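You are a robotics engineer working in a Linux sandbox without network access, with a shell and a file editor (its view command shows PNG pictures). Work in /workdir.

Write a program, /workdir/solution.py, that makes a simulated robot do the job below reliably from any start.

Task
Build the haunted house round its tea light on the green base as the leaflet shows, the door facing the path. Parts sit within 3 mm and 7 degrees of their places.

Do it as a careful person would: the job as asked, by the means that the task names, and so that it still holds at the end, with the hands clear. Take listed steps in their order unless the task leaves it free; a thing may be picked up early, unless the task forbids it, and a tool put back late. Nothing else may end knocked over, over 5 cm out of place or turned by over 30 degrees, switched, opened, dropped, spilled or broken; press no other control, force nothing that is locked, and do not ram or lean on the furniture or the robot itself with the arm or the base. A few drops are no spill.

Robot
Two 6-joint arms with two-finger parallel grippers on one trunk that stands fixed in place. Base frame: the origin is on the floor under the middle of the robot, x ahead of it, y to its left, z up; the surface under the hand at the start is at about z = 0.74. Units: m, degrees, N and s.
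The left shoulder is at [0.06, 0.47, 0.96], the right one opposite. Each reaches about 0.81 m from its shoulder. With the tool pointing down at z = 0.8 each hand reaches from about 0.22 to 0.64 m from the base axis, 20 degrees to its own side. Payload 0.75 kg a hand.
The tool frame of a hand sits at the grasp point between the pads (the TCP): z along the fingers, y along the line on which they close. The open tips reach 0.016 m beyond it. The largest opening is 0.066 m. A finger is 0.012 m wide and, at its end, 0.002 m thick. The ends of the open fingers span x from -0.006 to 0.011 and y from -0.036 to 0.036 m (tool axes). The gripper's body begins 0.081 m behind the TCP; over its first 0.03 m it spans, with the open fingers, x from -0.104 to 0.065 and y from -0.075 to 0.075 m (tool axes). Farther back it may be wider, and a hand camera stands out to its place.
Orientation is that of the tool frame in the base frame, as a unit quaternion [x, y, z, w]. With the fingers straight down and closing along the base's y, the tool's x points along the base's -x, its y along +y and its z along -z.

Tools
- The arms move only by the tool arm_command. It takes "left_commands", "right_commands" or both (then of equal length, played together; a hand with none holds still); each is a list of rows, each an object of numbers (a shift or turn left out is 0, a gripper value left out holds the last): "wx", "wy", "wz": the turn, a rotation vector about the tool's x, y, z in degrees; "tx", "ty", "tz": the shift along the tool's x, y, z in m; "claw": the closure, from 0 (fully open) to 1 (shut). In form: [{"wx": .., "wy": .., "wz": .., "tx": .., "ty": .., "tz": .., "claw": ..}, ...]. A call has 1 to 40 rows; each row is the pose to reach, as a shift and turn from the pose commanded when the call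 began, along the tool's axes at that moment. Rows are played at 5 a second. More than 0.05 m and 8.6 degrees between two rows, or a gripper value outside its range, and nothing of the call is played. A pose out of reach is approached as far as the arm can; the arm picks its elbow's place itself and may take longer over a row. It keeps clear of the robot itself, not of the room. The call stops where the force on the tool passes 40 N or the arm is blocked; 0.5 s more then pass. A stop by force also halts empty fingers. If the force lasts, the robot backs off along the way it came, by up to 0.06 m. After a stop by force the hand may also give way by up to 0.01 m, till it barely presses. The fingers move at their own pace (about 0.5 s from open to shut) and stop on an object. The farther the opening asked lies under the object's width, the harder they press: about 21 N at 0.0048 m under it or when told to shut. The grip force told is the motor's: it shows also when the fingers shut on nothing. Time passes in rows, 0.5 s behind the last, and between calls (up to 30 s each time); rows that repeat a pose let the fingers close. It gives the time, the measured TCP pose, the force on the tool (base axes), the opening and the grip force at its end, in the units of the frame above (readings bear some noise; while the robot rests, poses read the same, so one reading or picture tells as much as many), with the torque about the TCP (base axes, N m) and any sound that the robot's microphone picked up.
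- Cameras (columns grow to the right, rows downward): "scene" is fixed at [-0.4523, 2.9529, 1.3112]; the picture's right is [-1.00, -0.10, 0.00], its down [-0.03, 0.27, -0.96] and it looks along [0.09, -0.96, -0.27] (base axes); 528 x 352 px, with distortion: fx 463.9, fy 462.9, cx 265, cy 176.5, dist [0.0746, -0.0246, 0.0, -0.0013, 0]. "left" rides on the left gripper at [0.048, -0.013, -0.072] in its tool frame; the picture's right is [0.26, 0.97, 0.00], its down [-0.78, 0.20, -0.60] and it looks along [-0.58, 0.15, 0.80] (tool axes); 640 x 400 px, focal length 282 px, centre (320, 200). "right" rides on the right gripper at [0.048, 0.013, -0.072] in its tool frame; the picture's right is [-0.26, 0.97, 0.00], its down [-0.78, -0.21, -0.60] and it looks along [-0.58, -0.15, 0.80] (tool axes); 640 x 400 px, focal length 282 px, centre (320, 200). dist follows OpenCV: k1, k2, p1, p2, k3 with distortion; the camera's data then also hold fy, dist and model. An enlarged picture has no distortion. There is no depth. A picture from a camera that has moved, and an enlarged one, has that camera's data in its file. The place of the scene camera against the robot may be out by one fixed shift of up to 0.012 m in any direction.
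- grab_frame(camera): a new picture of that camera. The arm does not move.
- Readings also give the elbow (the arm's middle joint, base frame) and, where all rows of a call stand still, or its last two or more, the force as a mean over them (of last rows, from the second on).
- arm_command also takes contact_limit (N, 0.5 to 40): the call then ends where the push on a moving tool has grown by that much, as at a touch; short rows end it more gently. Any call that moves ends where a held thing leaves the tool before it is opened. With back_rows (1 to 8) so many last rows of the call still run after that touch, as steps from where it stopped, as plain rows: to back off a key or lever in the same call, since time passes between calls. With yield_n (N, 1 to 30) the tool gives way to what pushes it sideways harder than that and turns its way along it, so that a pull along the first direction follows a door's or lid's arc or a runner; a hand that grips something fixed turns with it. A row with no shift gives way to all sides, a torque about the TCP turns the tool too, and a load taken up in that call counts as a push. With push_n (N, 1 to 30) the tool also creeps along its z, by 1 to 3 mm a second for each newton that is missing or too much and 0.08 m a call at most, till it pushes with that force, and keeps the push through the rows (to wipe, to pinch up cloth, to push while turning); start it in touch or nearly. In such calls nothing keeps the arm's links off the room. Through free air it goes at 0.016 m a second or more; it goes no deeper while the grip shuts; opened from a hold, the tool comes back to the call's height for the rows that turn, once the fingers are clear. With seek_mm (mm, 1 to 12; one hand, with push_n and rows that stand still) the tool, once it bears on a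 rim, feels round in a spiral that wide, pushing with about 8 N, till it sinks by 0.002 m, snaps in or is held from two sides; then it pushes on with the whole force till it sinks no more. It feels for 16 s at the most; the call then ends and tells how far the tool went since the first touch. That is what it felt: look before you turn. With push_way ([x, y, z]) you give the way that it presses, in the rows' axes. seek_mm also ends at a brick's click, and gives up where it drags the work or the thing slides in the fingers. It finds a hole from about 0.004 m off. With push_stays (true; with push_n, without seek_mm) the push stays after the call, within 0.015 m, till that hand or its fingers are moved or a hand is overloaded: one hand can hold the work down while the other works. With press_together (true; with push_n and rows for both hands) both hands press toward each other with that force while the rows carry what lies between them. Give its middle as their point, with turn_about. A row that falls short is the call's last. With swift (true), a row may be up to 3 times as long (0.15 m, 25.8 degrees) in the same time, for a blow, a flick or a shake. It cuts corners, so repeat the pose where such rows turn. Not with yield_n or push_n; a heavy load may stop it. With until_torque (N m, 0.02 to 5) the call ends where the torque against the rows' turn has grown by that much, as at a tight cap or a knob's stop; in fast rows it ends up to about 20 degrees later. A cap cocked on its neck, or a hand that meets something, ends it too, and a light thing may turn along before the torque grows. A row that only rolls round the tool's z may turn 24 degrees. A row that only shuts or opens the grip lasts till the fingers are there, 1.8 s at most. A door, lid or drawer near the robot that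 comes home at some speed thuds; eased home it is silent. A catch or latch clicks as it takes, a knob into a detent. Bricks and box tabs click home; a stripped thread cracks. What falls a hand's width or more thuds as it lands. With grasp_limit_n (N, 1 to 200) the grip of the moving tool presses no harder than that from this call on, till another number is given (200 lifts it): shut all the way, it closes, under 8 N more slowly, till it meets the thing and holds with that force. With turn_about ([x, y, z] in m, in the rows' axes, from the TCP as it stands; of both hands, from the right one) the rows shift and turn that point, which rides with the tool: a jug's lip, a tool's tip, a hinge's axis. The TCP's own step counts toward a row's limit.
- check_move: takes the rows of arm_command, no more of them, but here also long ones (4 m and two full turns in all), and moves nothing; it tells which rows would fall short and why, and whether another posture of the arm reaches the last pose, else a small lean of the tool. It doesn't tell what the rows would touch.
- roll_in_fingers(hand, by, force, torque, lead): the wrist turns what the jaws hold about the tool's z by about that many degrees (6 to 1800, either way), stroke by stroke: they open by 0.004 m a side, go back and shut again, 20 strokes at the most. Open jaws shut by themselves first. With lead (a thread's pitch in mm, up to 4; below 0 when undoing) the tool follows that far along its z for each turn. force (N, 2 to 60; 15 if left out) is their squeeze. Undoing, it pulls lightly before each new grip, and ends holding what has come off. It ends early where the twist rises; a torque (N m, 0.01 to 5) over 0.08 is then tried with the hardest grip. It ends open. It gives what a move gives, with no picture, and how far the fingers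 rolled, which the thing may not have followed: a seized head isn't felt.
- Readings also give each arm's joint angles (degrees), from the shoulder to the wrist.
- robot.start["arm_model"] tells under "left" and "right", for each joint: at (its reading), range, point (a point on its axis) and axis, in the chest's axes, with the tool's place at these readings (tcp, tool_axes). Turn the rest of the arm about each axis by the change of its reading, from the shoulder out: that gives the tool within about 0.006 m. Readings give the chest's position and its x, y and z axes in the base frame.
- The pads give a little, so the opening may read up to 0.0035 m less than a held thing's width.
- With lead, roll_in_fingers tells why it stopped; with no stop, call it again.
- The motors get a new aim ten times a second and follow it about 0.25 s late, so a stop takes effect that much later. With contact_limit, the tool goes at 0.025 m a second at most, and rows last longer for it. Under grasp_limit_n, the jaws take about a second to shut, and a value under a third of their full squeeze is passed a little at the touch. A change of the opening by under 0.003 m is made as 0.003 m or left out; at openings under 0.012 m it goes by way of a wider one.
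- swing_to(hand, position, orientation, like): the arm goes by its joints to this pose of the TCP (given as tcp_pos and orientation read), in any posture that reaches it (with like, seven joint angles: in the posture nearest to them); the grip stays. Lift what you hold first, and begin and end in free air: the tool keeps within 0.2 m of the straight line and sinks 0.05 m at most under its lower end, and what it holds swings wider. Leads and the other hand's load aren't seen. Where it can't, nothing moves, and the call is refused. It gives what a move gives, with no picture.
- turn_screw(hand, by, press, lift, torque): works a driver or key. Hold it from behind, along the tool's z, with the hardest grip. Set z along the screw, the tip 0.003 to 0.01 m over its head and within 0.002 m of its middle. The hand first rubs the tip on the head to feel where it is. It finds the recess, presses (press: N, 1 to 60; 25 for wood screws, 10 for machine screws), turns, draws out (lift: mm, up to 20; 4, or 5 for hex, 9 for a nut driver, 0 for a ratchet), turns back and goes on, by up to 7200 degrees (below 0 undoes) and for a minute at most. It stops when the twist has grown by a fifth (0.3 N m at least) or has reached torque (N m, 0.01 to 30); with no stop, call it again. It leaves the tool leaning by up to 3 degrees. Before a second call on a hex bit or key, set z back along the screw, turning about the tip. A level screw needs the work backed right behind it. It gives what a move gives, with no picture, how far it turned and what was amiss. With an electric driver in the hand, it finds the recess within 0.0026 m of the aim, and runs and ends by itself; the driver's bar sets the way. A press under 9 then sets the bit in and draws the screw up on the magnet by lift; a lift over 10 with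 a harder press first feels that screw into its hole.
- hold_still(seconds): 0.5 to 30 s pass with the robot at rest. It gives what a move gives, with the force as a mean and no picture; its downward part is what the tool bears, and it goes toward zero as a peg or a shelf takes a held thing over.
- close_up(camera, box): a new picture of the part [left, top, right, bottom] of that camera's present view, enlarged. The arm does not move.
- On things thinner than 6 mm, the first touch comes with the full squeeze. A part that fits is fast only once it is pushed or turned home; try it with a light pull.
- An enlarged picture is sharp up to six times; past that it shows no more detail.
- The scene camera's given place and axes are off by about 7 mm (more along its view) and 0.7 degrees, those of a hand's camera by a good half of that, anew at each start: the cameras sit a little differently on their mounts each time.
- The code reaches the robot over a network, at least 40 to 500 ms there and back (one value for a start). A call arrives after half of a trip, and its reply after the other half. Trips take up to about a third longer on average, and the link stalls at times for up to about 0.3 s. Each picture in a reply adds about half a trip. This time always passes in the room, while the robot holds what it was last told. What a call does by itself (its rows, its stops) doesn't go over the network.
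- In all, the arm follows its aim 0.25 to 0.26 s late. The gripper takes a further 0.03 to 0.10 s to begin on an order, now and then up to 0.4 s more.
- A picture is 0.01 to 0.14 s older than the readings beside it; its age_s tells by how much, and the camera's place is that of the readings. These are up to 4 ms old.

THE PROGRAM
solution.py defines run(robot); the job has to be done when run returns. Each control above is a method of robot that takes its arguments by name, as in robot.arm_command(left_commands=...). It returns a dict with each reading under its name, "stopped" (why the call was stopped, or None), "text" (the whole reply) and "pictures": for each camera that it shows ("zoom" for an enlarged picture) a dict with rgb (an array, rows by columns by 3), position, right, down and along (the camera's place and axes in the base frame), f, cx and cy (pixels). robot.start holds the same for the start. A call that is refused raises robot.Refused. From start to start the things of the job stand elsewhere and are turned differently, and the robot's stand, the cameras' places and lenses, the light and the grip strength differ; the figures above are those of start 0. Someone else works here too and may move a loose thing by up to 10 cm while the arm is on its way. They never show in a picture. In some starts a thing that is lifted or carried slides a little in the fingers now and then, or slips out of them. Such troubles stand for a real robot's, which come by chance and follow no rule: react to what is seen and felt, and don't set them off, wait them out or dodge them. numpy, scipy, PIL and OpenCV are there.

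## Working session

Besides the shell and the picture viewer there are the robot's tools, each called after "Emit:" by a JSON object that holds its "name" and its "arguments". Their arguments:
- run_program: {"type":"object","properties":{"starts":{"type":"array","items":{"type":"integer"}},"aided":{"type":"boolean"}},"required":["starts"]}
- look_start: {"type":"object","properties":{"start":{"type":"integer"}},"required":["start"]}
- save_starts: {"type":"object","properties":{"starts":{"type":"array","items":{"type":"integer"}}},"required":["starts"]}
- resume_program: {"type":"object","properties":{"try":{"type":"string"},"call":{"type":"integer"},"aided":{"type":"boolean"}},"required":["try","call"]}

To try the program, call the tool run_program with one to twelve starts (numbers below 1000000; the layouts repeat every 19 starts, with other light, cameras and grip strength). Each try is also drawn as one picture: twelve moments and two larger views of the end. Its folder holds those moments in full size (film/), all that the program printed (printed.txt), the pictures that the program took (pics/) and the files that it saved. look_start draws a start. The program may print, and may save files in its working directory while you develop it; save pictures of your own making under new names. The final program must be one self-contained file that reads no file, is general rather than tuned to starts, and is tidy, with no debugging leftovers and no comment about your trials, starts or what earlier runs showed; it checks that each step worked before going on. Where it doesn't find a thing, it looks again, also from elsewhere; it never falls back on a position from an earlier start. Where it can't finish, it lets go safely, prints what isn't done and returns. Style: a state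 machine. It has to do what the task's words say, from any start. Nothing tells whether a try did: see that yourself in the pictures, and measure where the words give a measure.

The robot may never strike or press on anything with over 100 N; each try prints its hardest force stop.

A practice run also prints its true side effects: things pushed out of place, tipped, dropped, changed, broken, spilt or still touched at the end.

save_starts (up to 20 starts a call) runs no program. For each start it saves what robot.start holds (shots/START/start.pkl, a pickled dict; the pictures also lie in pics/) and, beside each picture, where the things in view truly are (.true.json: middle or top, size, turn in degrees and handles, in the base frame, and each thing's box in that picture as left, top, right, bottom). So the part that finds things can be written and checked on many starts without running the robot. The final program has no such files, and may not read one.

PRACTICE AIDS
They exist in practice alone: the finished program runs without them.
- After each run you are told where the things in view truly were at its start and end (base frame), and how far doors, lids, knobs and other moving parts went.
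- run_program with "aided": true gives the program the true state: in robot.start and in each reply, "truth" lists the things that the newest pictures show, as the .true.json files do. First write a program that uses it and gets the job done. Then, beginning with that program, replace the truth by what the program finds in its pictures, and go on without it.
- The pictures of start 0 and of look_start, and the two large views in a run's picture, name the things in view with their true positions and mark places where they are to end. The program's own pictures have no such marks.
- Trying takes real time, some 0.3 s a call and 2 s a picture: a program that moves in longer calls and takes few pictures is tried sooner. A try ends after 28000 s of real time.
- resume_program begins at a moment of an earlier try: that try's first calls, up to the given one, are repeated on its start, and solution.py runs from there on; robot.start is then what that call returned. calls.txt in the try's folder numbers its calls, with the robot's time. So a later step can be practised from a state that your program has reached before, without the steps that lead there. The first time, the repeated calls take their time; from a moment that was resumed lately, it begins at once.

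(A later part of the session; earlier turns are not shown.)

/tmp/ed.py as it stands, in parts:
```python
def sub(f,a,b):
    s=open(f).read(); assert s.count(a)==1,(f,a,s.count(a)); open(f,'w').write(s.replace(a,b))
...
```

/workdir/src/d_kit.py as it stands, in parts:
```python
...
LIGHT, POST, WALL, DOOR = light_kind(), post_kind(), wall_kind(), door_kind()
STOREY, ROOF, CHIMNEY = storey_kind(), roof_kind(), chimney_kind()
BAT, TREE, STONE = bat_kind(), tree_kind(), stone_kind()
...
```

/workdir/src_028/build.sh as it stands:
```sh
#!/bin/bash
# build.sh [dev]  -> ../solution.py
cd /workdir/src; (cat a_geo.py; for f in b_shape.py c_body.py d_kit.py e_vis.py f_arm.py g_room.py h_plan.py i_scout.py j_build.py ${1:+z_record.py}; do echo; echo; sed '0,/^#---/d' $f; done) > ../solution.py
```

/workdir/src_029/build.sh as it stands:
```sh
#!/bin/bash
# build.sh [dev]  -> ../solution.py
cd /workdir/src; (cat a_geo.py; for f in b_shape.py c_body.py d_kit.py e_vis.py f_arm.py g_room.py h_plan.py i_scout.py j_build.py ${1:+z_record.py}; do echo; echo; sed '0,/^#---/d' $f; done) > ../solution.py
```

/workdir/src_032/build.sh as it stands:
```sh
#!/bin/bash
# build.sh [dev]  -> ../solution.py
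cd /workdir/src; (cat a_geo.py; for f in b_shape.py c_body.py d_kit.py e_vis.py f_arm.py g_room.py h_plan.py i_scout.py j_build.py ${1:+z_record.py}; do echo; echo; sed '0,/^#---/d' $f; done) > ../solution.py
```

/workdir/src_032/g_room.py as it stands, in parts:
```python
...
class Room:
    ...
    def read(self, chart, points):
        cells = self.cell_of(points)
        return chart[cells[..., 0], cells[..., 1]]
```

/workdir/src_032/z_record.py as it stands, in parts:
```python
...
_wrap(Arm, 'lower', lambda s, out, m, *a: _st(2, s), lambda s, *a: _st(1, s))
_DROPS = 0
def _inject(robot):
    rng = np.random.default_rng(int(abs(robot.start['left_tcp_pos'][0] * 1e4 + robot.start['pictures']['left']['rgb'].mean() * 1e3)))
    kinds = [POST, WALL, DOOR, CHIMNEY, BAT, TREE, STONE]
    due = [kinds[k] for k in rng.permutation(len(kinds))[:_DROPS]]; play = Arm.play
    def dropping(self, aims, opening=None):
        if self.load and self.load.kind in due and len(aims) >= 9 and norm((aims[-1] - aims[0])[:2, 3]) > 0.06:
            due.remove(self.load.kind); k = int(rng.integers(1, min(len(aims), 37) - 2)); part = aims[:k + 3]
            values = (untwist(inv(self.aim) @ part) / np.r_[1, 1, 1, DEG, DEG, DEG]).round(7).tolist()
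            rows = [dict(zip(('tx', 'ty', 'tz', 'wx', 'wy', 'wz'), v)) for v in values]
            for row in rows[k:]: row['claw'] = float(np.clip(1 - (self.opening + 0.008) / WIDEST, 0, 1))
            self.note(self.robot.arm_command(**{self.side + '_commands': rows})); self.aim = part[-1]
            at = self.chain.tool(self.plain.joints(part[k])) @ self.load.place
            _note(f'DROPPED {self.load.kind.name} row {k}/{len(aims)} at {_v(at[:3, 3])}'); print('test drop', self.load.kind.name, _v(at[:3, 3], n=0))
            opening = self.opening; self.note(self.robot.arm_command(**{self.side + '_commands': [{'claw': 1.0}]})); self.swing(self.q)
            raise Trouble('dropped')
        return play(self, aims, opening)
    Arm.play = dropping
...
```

```bash
cd /workdir; sed -n 271,540p src/h_plan.py
```

```text
        return self.exchange(arm, thing, inv(thing.place), arm.opening, self.prospects(thing, seats), self.offerings(arm, thing))

    # ---- the building site

    def building_costs(self, sites):
        """About how hard it would be to finish the house with the base at each of these sites."""
        room, total = self.room, np.zeros(len(sites))
        house, frames = [room.base], {BASE: np.eye(4)}
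        for step in room.steps:
            taken, built = [thing for thing in room.things if thing.kind in frames], list(house)
            for seat in step:
                frames[seat.kind] = frames[seat.support.kind] @ seat.spot
                house.append(Thing(seat.kind, room.base.pose @ frames[seat.kind]))
            picks = {kind: [self.picks(thing, self.LOOSE, taken)[-1].min(1) for thing in room.spare(kind)]
                     for kind in {seat.kind for seat in step}}
            for seat in room.empty(step):
                kind, place = seat.kind, frames[seat.support.kind] @ seat.spot
                part = Thing(kind, room.base.pose @ place)
                costs = np.array(picks[kind]) + self.tightness(part.pose @ kind.grips, kind.widths + self.LOOSE, built, part)
                best = np.full((len(costs), len(sites)), 3.0)
                for a, arm in enumerate(room.arms):
                    some = costs[:, a].min(0) < 2
                    reach = stretch(arm, sites[:, None] @ (place @ kind.grips[some]), RISES[::2])
                    best = np.minimum(best, (costs[:, a][:, None, some] + reach).min(-1, initial=3))
                total += (best ** 1.5).mean(0)
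        return total

    def slides(self):
        """Ways to slide the base, the most promising first: the effort, its poses, and what lies in the way."""
        room, here = self.room, self.room.base.pose
        now = np.r_[here[:2, 3], yaw_of(here)]
        goals = grid(np.arange(0.28, 0.58, 0.02), np.arange(-0.1, 0.2, 0.02), now[2] + np.radians(np.arange(-120, 121, 15)))
        ways = np.linspace(now, np.r_[[now], goals], 12, axis=1)
        ways = frame(rz(ways[..., 2]), ways * [1, 1, 0] + TABLE * UP)
        corners = level(rect(186, 146), 0) * MM
        rim = np.concatenate([np.linspace(a, b, 14, False) for a, b in zip(corners, np.roll(corners, 1, 0))])

        def gaps(chart):
            gap = room.read(chart, apply(ways, rim)).min(-1)
            return gap[:, -1], gap.min(1) >= np.minimum(0.014, gap[:, 0] - 2 * MM)

        others = [thing for thing in room.solids([room.base]) if thing.parent is None]
        loose = [thing for thing in others if len(thing.kind.grips)]
        gap, free = gaps(room.leeway([thing for thing in others if thing not in loose]))
        ways, gap = ways[free], gap[free]
        blocked = np.array([~gaps(room.distances([thing]))[1] for thing in loose]).reshape(len(loose), len(ways))
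        moved = untwist(inv(ways[:, 0]) @ ways[:, -1])
        effort = 2 * norm(moved[:, :3]) + 0.12 * norm(moved[:, 3:])
        effort += 0.3 * (effort > MM) + 0.3 * blocked.sum(0) + 0.3 * strain(gap / 0.035 + 0.01)
        effort += strain(room.read(room.leeway([]), ways[:, -1, :3, 3]) / 0.2 + 0.01)
        cost = effort + self.building_costs(ways[:, -1])
        while cost.min() < np.inf:
            k = cost.argmin()
            yield effort[k], ways[k], [thing for thing, row in zip(loose, blocked) if row[k]]
            apart = untwist(inv(ways[k, -1]) @ ways[:, -1])
            cost[(norm(apart[:, :3]) < 0.035) & (norm(apart[:, 3:]) < 20 * DEG)] = np.inf

    def slide_move(self, way):
        """The best hold on the base for sliding it through these poses."""
        room, tools = self.room, way[[0, 4, 8, -1], None] @ BASE.grips
        costs = np.array([stretch(arm, tools).max(0) for arm in room.arms]) + BASE.costs
        costs += self.aversion(room.base, tools[0])
        house = [thing for thing in room.stack(room.base) if thing is not room.base]
        for bodies, some in ((room.solids([room.base, *house]), tools), (house, tools[:1])):
            costs += self.tightness(some, BASE.widths + self.TIGHT, bodies, None, costs.min(0) < np.inf).max(0)
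        a, g = np.unravel_index(costs.argmin(), costs.shape)
        move = Move(costs[a, g], room.arms[a], room.base, Seat(BASE, None, way[-1]), np.eye(4), BASE.grips[g],
                    BASE.widths[g], self.TIGHT)
        move.way = way
        return move

    def rehearse(self, way, blockers):
        """The moves that clear this way and slide the base along it, and the cost of all from there on."""
        room, moves, cost = self.room, [], 0.0
        with room.supposing():
            for thing in blockers + [room.base] * (not np.allclose(way[0], way[-1])):
                moves.append(self.slide_move(way) if thing is room.base else
                             self.move_aside(thing, [Thing(BASE, pose) for pose in way]))
                if moves[-1]:
                    thing.settle(moves[-1].seat)
            while all(moves) and room.steps_left():
                seats = room.steps_left()[0]
                move = self.hardest_move(seats)
                cost += min(move.cost, 3) ** 1.5
                (move.thing if move else room.spare(seats[0].kind)[0]).settle(move.seat if move else seats[0])
        return moves, cost + sum(move.cost for move in moves)

    def arrangement(self):
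        """The moves that bring the base to the best site for building."""
        best, rehearsed = (np.inf, []), 0
        for effort, way, blockers in itertools.islice(self.slides(), 60):
            moves, cost = self.rehearse(way, blockers)
            best = min(best, (effort + cost, moves), key=lambda pair: pair[0])
            rehearsed += cost < np.inf
            if rehearsed >= np.clip(best[0] - 1.5, 1, 6):
                break
        return best[1]

    # ---- ways

    def way_up(self, arm, posture, gap=SAFE, least=0.0):
        """Postures straight up from this one, at least that far, till the arm is that clear."""
        heights = np.arange(0, 0.2, 0.01)
        postures = arm.chain.joints(raised(arm.chain.tool(posture), heights))
        postures = postures[:max(np.cumprod(ease(postures) > min(ease(posture), 0) - 0.15).sum(), 1)]
        clearance = self.room.clearance(arm, postures)
        enough = (clearance >= gap) & (heights[:len(postures)] >= least)
        return postures[:1 + (enough.argmax() if enough.any() else (clearance + 0.02 * heights[:len(postures)]).argmax())]

    def is_free(self, arm, corners, needed):
        """Whether the arm stays that clear on its way through these postures."""
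        dense = np.concatenate([np.linspace(a, b, int(np.abs(b - a).max() / (2 * DEG)) + 2)
                                for a, b in zip(corners, corners[1:])])
        return all(self.room.clearance(arm, some).min() >= needed for some in (dense[::5], dense))

    def outlets(self, arm, posture, needed):
        """The posture, and those over it or nearer to the shoulder that are freely reached from it."""
        tool = arm.chain.tool(posture)
        inward = unit((SHOULDER[arm.side] - tool[:3, 3]) * [1, 1, 0])
        shifted = arm.chain.joints(shift(grid((0.03, 0.07, 0.13), (0, 0.05, 0.12)) @ [UP, inward]) @ tool)
        lifted = posture + np.outer([-8, -16, -24], [0, DEG, 0, 0, 0, 0])
        return [posture] + [q for q in np.r_[shifted, lifted]
                            if ease(q) > min(ease(posture), 0.1) - 0.1 and self.is_free(arm, [posture, q], needed)]

    def route(self, arm, start, goal):
        """The postures through which a free way leads from start to goal, if there is one."""
        needed = min(SAFE, self.room.clearance(arm, np.array([start, goal])).min()) - 4 * MM
        if self.is_free(arm, [start, goal], needed):
            return [goal]
        routes = [[a, b] for a in self.outlets(arm, start, needed) for b in self.outlets(arm, goal, needed)]
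        for k in self.chance.integers(len(routes), size=120):
            via = np.mean(routes[k], 0) + np.radians(self.chance.normal([0, -15, 10, 0, 0, 0], [20, 15, 25, 30, 25, 30]))
            routes += [[routes[k][0], via, routes[k][1]]] * bool(ease(via) > 0.1)
        routes.sort(key=lambda vias: norm(np.diff([start, *vias, goal], axis=0) * [2, 2, 1.5, 1, 1, 0.5]).sum())
        return next((vias + [goal] for vias in routes if self.is_free(arm, vias, needed)), None)

    def low_route(self, arm, start, goal):
        """A route on which a part that slips from the hand falls as little as can be, and onto open table."""
        room, held, step = self.room, arm.load, 0.022
        first, last = apply(arm.chain.tool(np.array([start, goal])) @ held.place, held.shape.middle[None])[:, 0]
        count = int(max(norm(last - first) / step, np.abs(goal - start).max() / (10 * DEG))) + 2
        line = arm.chain.tool(np.linspace(start, goal, count))
        line[:, :3, 3] += np.linspace(first, last, count) * [1, 1, 0] - apply(line @ held.place, held.shape.middle[None])[:, 0]
        levels = np.arange(TABLE + 0.03, max(first[2], last[2], TABLE + 0.1) + 0.06, step) / step
        nodes = np.r_[[(0, 0, first[2] / step), (count - 1, 0, last[2] / step)], grid(range(count), range(-6, 7), levels)]
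        tools = shift(step * nodes[:, 1:] @ [unit(np.cross(UP, last - first)), UP]) @ line[nodes[:, 0].astype(int)]
        postures = arm.chain.joints(tools)
        needed = min(SAFE, room.clearance(arm, postures[:2]).min()) - 4 * MM
        free = ease(postures) > min(*ease(postures[:2]), 0.15) - 0.05
        free[free] = room.clearance(arm, postures[free]) > needed
        nodes, postures, corners = nodes[free], postures[free], apply(tools[free] @ held.place, held.shape.corners)
        at = corners.mean(1)
        harm = (corners[..., 2].min(1) - TABLE + 0.01) * (5 - 4 * np.minimum(room.read(room.leeway([]), at) / 0.12, 1)
                                                          + 1.5 * (room.read(room.distances(room.solids([held])), at) < 0.03))
        a, b = cKDTree(nodes).query_pairs(1.8, output_type='ndarray').T
        length = norm(at[a] - at[b]) + 0.1 * np.abs(postures[a] - postures[b]).max(1) ** 2 + MM
        _, towards = dijkstra(csr_matrix((length * (harm[a] + harm[b]), (a, b)), (len(nodes),) * 2), False, 1, True)
        path = [0]
        while towards[path[-1]] >= 0:
            path.append(towards[path[-1]])
        route = postures[path]
        route[1:-1] = (route[:-2] + route[1:-1] + route[2:]) / 3
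        return path[-1] == 1 and self.is_free(arm, route, needed - 8 * MM) and list(route[1:])

    def way(self, arm, goal):
        """The legs, each with its pace, up out of a tight place, over to the goal and down into it."""
        up, down = self.way_up(arm, arm.q), self.way_up(arm, goal)[::-1]
        other = [self.room.other(arm)]
        near, far = (self.room.gaps(*arm.chain.body(q, arm.balls()), other, False).min() for q in (up[:1], np.r_[up, down]))
        if far > min(near, 0.01) - 4 * MM:
            route = arm.load and self.low_route(arm, up[-1], down[0]) or self.route(arm, up[-1], down[0])
            return route and [(up[1:], 0.015), (route, 0.022 if arm.load else 0.04), (down[1:], 0.015)]
        return None

    def follow(self, arm, way):
        if not way:
            raise Trouble(f'the {arm.side} arm finds no free way')
        for postures, pace in way:
            if len(postures):
                arm.travel(postures, pace)

    def rise(self, arm, least=0.0):
        self.follow(arm, [(self.way_up(arm, arm.q, SAFE, least)[1:], 0.015)])

    def withdraw(self, arm):
        """Takes the open hand up and away; from under a thing it first draws back along its fingers."""
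        balls = hand_balls(arm.opening)
        points = apply(raised(arm.pose, np.arange(1, 12) * 5 * MM), balls[:, :3])
        if lean_of(arm.pose @ frame(DOWN)) > 45 * DEG and self.room.gaps(points, balls[:, 3], self.room.solids(), False).min() < 0:
            arm.glide(backed(arm.pose, 0.04))
        self.rise(arm, 0.02)

    def go(self, arm, goal):
        """Takes the arm to a posture; if it must, the other arm makes room first."""
        if np.abs(goal - arm.q).max() > 0.5 * DEG:
            way, other = self.way(arm, goal), self.room.other(arm)
            if not way:
                self.follow(other, self.way(other, aside(other)))
            self.follow(arm, way or self.way(arm, goal))

    # ---- lookouts

    def lookout(self, arm, points, distances, without=(), worker=None, used=()):
        """How well these points can be seen at best, and the posture for it. It shuns the eye
        points `used` and the other arm's postures `worker`, the last of which may block the view
        and is best not seen edge-on, as by that hand's own camera."""
        room, other, middle = self.room, self.room.other(arm), points.mean(0)
        postures = np.r_[[arm.q], arm.chain.lookouts(middle, distances, (25, 38, 52, 68))]
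        effort = 0.1 * np.abs(postures - arm.q).max(1) + 0.1 * (np.arange(len(postures)) > 0)
        tried = np.unique(np.r_[np.argsort(effort)[:80], self.chance.permutation(len(postures))[:240]])
        clear = room.clearance(arm, postures[tried]) > np.where(tried > 0, SAFE + 0.01, SAFE - 0.01)
        blocker = other.shape, other.pose
        if worker is not None:
            theirs, their_radii = other.chain.body(worker, hand_balls(WIDEST)[:20])
            mine, my_radii = arm.chain.body(postures[tried], hand_balls(WIDEST)[[0, 5, 10, 12, 15, 16, 17, 20, 21]])
            apart = cdist(mine.reshape(-1, 3), theirs.reshape(-1, 3)) - np.tile(their_radii, len(worker))
            clear &= (apart.min(1).reshape(len(tried), -1) - my_radii).min(1) > 0.11
            blocker = other.shape_at(worker[-1]), other.chain.tool(worker[-1])
        best = -np.inf, None
        for k in sorted(tried[clear], key=lambda k: effort[k]):
            view = arm.view(postures[k])
            bonus = -effort[k] - 2 * max(norm(view.eye - middle) - distances[1], 0)
            bonus -= sum(max(1 - norm(view.eye - eye) / 0.18, 0) for eye in used)
            if worker is not None:
                bonus -= 0.7 * max(0.5 - abs(unit(view.eye - middle) @ blocker[1][:3, 1]), 0)
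            if 1 + bonus > best[0]:
                view = view.among(room.solids(without))
                view.blockers.append(blocker)
                best = max(best, (view.sees(points).mean() + bonus, postures[k]), key=lambda pair: pair[0])
        return best

    def watch(self, move, used=()):
        """Takes the idle arm out of the other's way, to where it sees the seat."""
        arm, idle = move.arm, self.room.other(move.arm)
        if not move.seat:
            return self.go(idle, aside(idle))
        ends = arm.chain.joints(raised(np.array([move.pick, move.seat.pose @ move.grip]), np.array([[0.1], [0.02]])))
        worker = np.r_[np.linspace(*ends[0], 6), ends[1]]
        points = Thing(move.thing.kind, raised(move.seat.pose, move.seat.entry)).points(24)
        points[::2] += 0.03 * UP
        _, posture = self.lookout(idle, points, (0.3, 0.38, 0.46), [move.thing], worker, used)
        return self.go(idle, aside(idle) if posture is None else posture)

    def hover(self, move):
        """The posture over a pick from which the hand's own camera sees the thing best."""
        arm, points = move.arm, move.thing.points()
        starts = arm.chain.joints(move.pick @ shift(np.outer([0, -0.025, -0.05], UP)))
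        postures = [self.way_up(arm, q, least=0.02)[-1] for k, q in enumerate(starts) if k == 0 or ease(q) > 0]
        return max(postures, key=lambda q: round(arm.view(q).sees(points).mean(), 1))


def overviews(arm):
    """Postures high over the table's near edge from which an arm sees its half of the table."""
    eyes = np.array([(0.16, 0.4, 0.42), (0.32, 0.5, 0.42), (0.42, 0.42, 0.39), (0.26, 0.2, 0.36), (0.18, 0.12, 0.42)])
    aims = np.array([(0.42, 0.36, 0), (0.32, 0.43, 0), (0.5, 0.08, 0), (0.68, 0.1, 0.05), (0.42, 0.04, 0)])
    return arm.chain.looking(*(points * [1, OUTWARD[arm.side], 1] + TABLE * UP for points in (eyes, aims)))


def aside(arm):
    """A posture in which an arm is out of the other's way."""
    return overviews(arm)[0]
```

```bash
cd /workdir/runs; for d in 027_start100 028_start117 028_start118 029_start133 029_start134; do echo == $d; grep -B4 -A9 "SETBACK.*\(left the tool\|slipped\)" $d/trace.txt | grep -v "fit \|homed" | cut -c1-200; done; echo; grep -h "fit .*d\[" 032_*/trace.txt 029_*/trace.txt | awk '{print}' | grep -v "base\|holder" | grep -E "d\[[-0-9.]+ [-0-9.]+ -?([5-9]|[1-9][0-9])\.[0-9]\]" | cut -c1-120 | head -30
```

```text
== 027_start100
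 141 == insert t=312 cpu=82
 142 STOPPED stopped in row 6 (right hand): the held thing left the tool; the commanded pose is now the measured one
 143 SETBACK stopped in row 6 (right hand): the held thing left the tool; the commanded pose is now the measured one
 143 == recover t=315 cpu=82
 148 == choose t=322 cpu=82
 148 == search t=322 cpu=82
 149    gauge 11
 149    try_seats post True
 149 == choose t=322 cpu=82
== 028_start117
 628 == carry t=1206 cpu=181 width 42.9
 630 STOPPED stopped in row 8 (left hand): the held thing left the tool; the commanded pose is now the measured one
 631 SETBACK stopped in row 8 (left hand): the held thing left the tool; the commanded pose is now the measured one
 631 == recover t=1212 cpu=181
 636 == choose t=1220 cpu=181
 636 == search t=1220 cpu=181
 636    try_seats upper storey False
 638    cand upper storey [514 221 740] l0 s0.90 w6.3 t1.00 | [426 566 787] l122 s0.50 w-0.7 t0.68
 638 == choose t=1220 cpu=182
 638 == approach t=1220 cpu=182 upper storey left cost 0.00 tilt 0 w 44+11 at [514.0 220.6 740.1] 161 to [280.0 70.9 814.1]
== 028_start118
 415 == carry t=691 cpu=116 width 43.0
 416 STOPPED stopped in row 7 (left hand): the held thing left the tool; the commanded pose is now the measured one
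 417 SETBACK stopped in row 7 (left hand): the held thing left the tool; the commanded pose is now the measured one
 417 == recover t=695 cpu=117
 422 == choose t=702 cpu=117
 422 == search t=702 cpu=117
 422    try_seats upper storey False
 424    cand upper storey [634 458 741] l0 s0.71 w3.0 t0.99 | [349 480 796] l180 s0.54 w-0.1 t0.42 | [494 348 811] l179 s0.44 w-1.9 t0.60
 425       match l0 s0.86 n355 w5.8 t1.00
 425       match l180 s0.38 n315 w-3.0 t0.47
 425       match l122 s0.37 n378 w-3.5 t0.28
 425       match l115 s0.41 n193 w-1.9 t0.52
== 029_start133
 216 == insert t=422 cpu=76
 217 STOPPED stopped in row 6 (right hand): the held thing left the tool; the commanded pose is now the measured one
 218 SETBACK stopped in row 6 (right hand): the held thing left the tool; the commanded pose is now the measured one
 218 == recover t=425 cpu=76
 223 == choose t=432 cpu=76
 223 == search t=432 cpu=76
 224    gauge 11
 224    try_seats post True
 224 == choose t=432 cpu=77
== 029_start134
 647    lower e10 left 7.0 n10 [-1.3 -3.5 1.1]-0.6 [0.3 -0.9 1.1]1.1 [-1.8 0.4 0.7]0.7 [-1.9 0.4 0.5]1.4 [0.6 -1.0 0.5]1.0 [0.2 -0.8 0.4]0.4 [0.5 -0.3 -1.4]1.3 [0.8 0.1 -2.2]1.9 [0.8 0.2 -2.5]7.9 [1.1
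 648 SETBACK the gravestone did not go in
 648 == carry t=1117 cpu=115 width 6.8
 650 STOPPED stopped in row 8 (right hand): the held thing left the tool; the commanded pose is now the measured one
 651 SETBACK stopped in row 8 (right hand): the held thing left the tool; the commanded pose is now the measured one
 651 == recover t=1122 cpu=115
 656 == choose t=1130 cpu=115
 656 == search t=1130 cpu=115
 657    gauge 10
 658       match l1 s0.81 n54 w1.9 t0.21
 658       match l90 s0.67 n48 w0.9 t0.20

 244    fit window wall: s0.88 n255 d[-0.1 -0.5 -5.3][-0.0 0.9 -0.2]
 278    fit window wall: s0.86 n233 d[2.3 -0.4 -6.5][0.0 -2.6 -0.3]
 477    fit roof: s0.85 n401 d[-0.6 0.1 -8.2][-0.2 0.4 -0.2]
 684    fit gravestone: s0.85 n215 d[0.1 4.6 -5.2][6.0 -0.5 -0.3]
 514    fit chimney: s0.94 n143 d[1.5 0.8 6.2][2.9 -2.9 0.1]
 396    fit window wall: s0.94 n126 d[-2.2 0.7 -6.5][-0.4 0.5 0.6]
```

```bash
cd /workdir/src; python - <<'E'
exec(open('/tmp/ed.py').read())
sub('z_record.py',"_DROPS = 0","_DROPS = 2")
sub('z_record.py',"kinds = [POST, WALL, DOOR, CHIMNEY, BAT, TREE, STONE]","kinds = [POST, WALL, DOOR, CHIMNEY, BAT, TREE, STONE, LIGHT, STOREY, ROOF]")
E
./build.sh dev; cd ..; rm -rf src_033; cp -r src src_033; python -c "import solution"
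```

```text
(no output)
```

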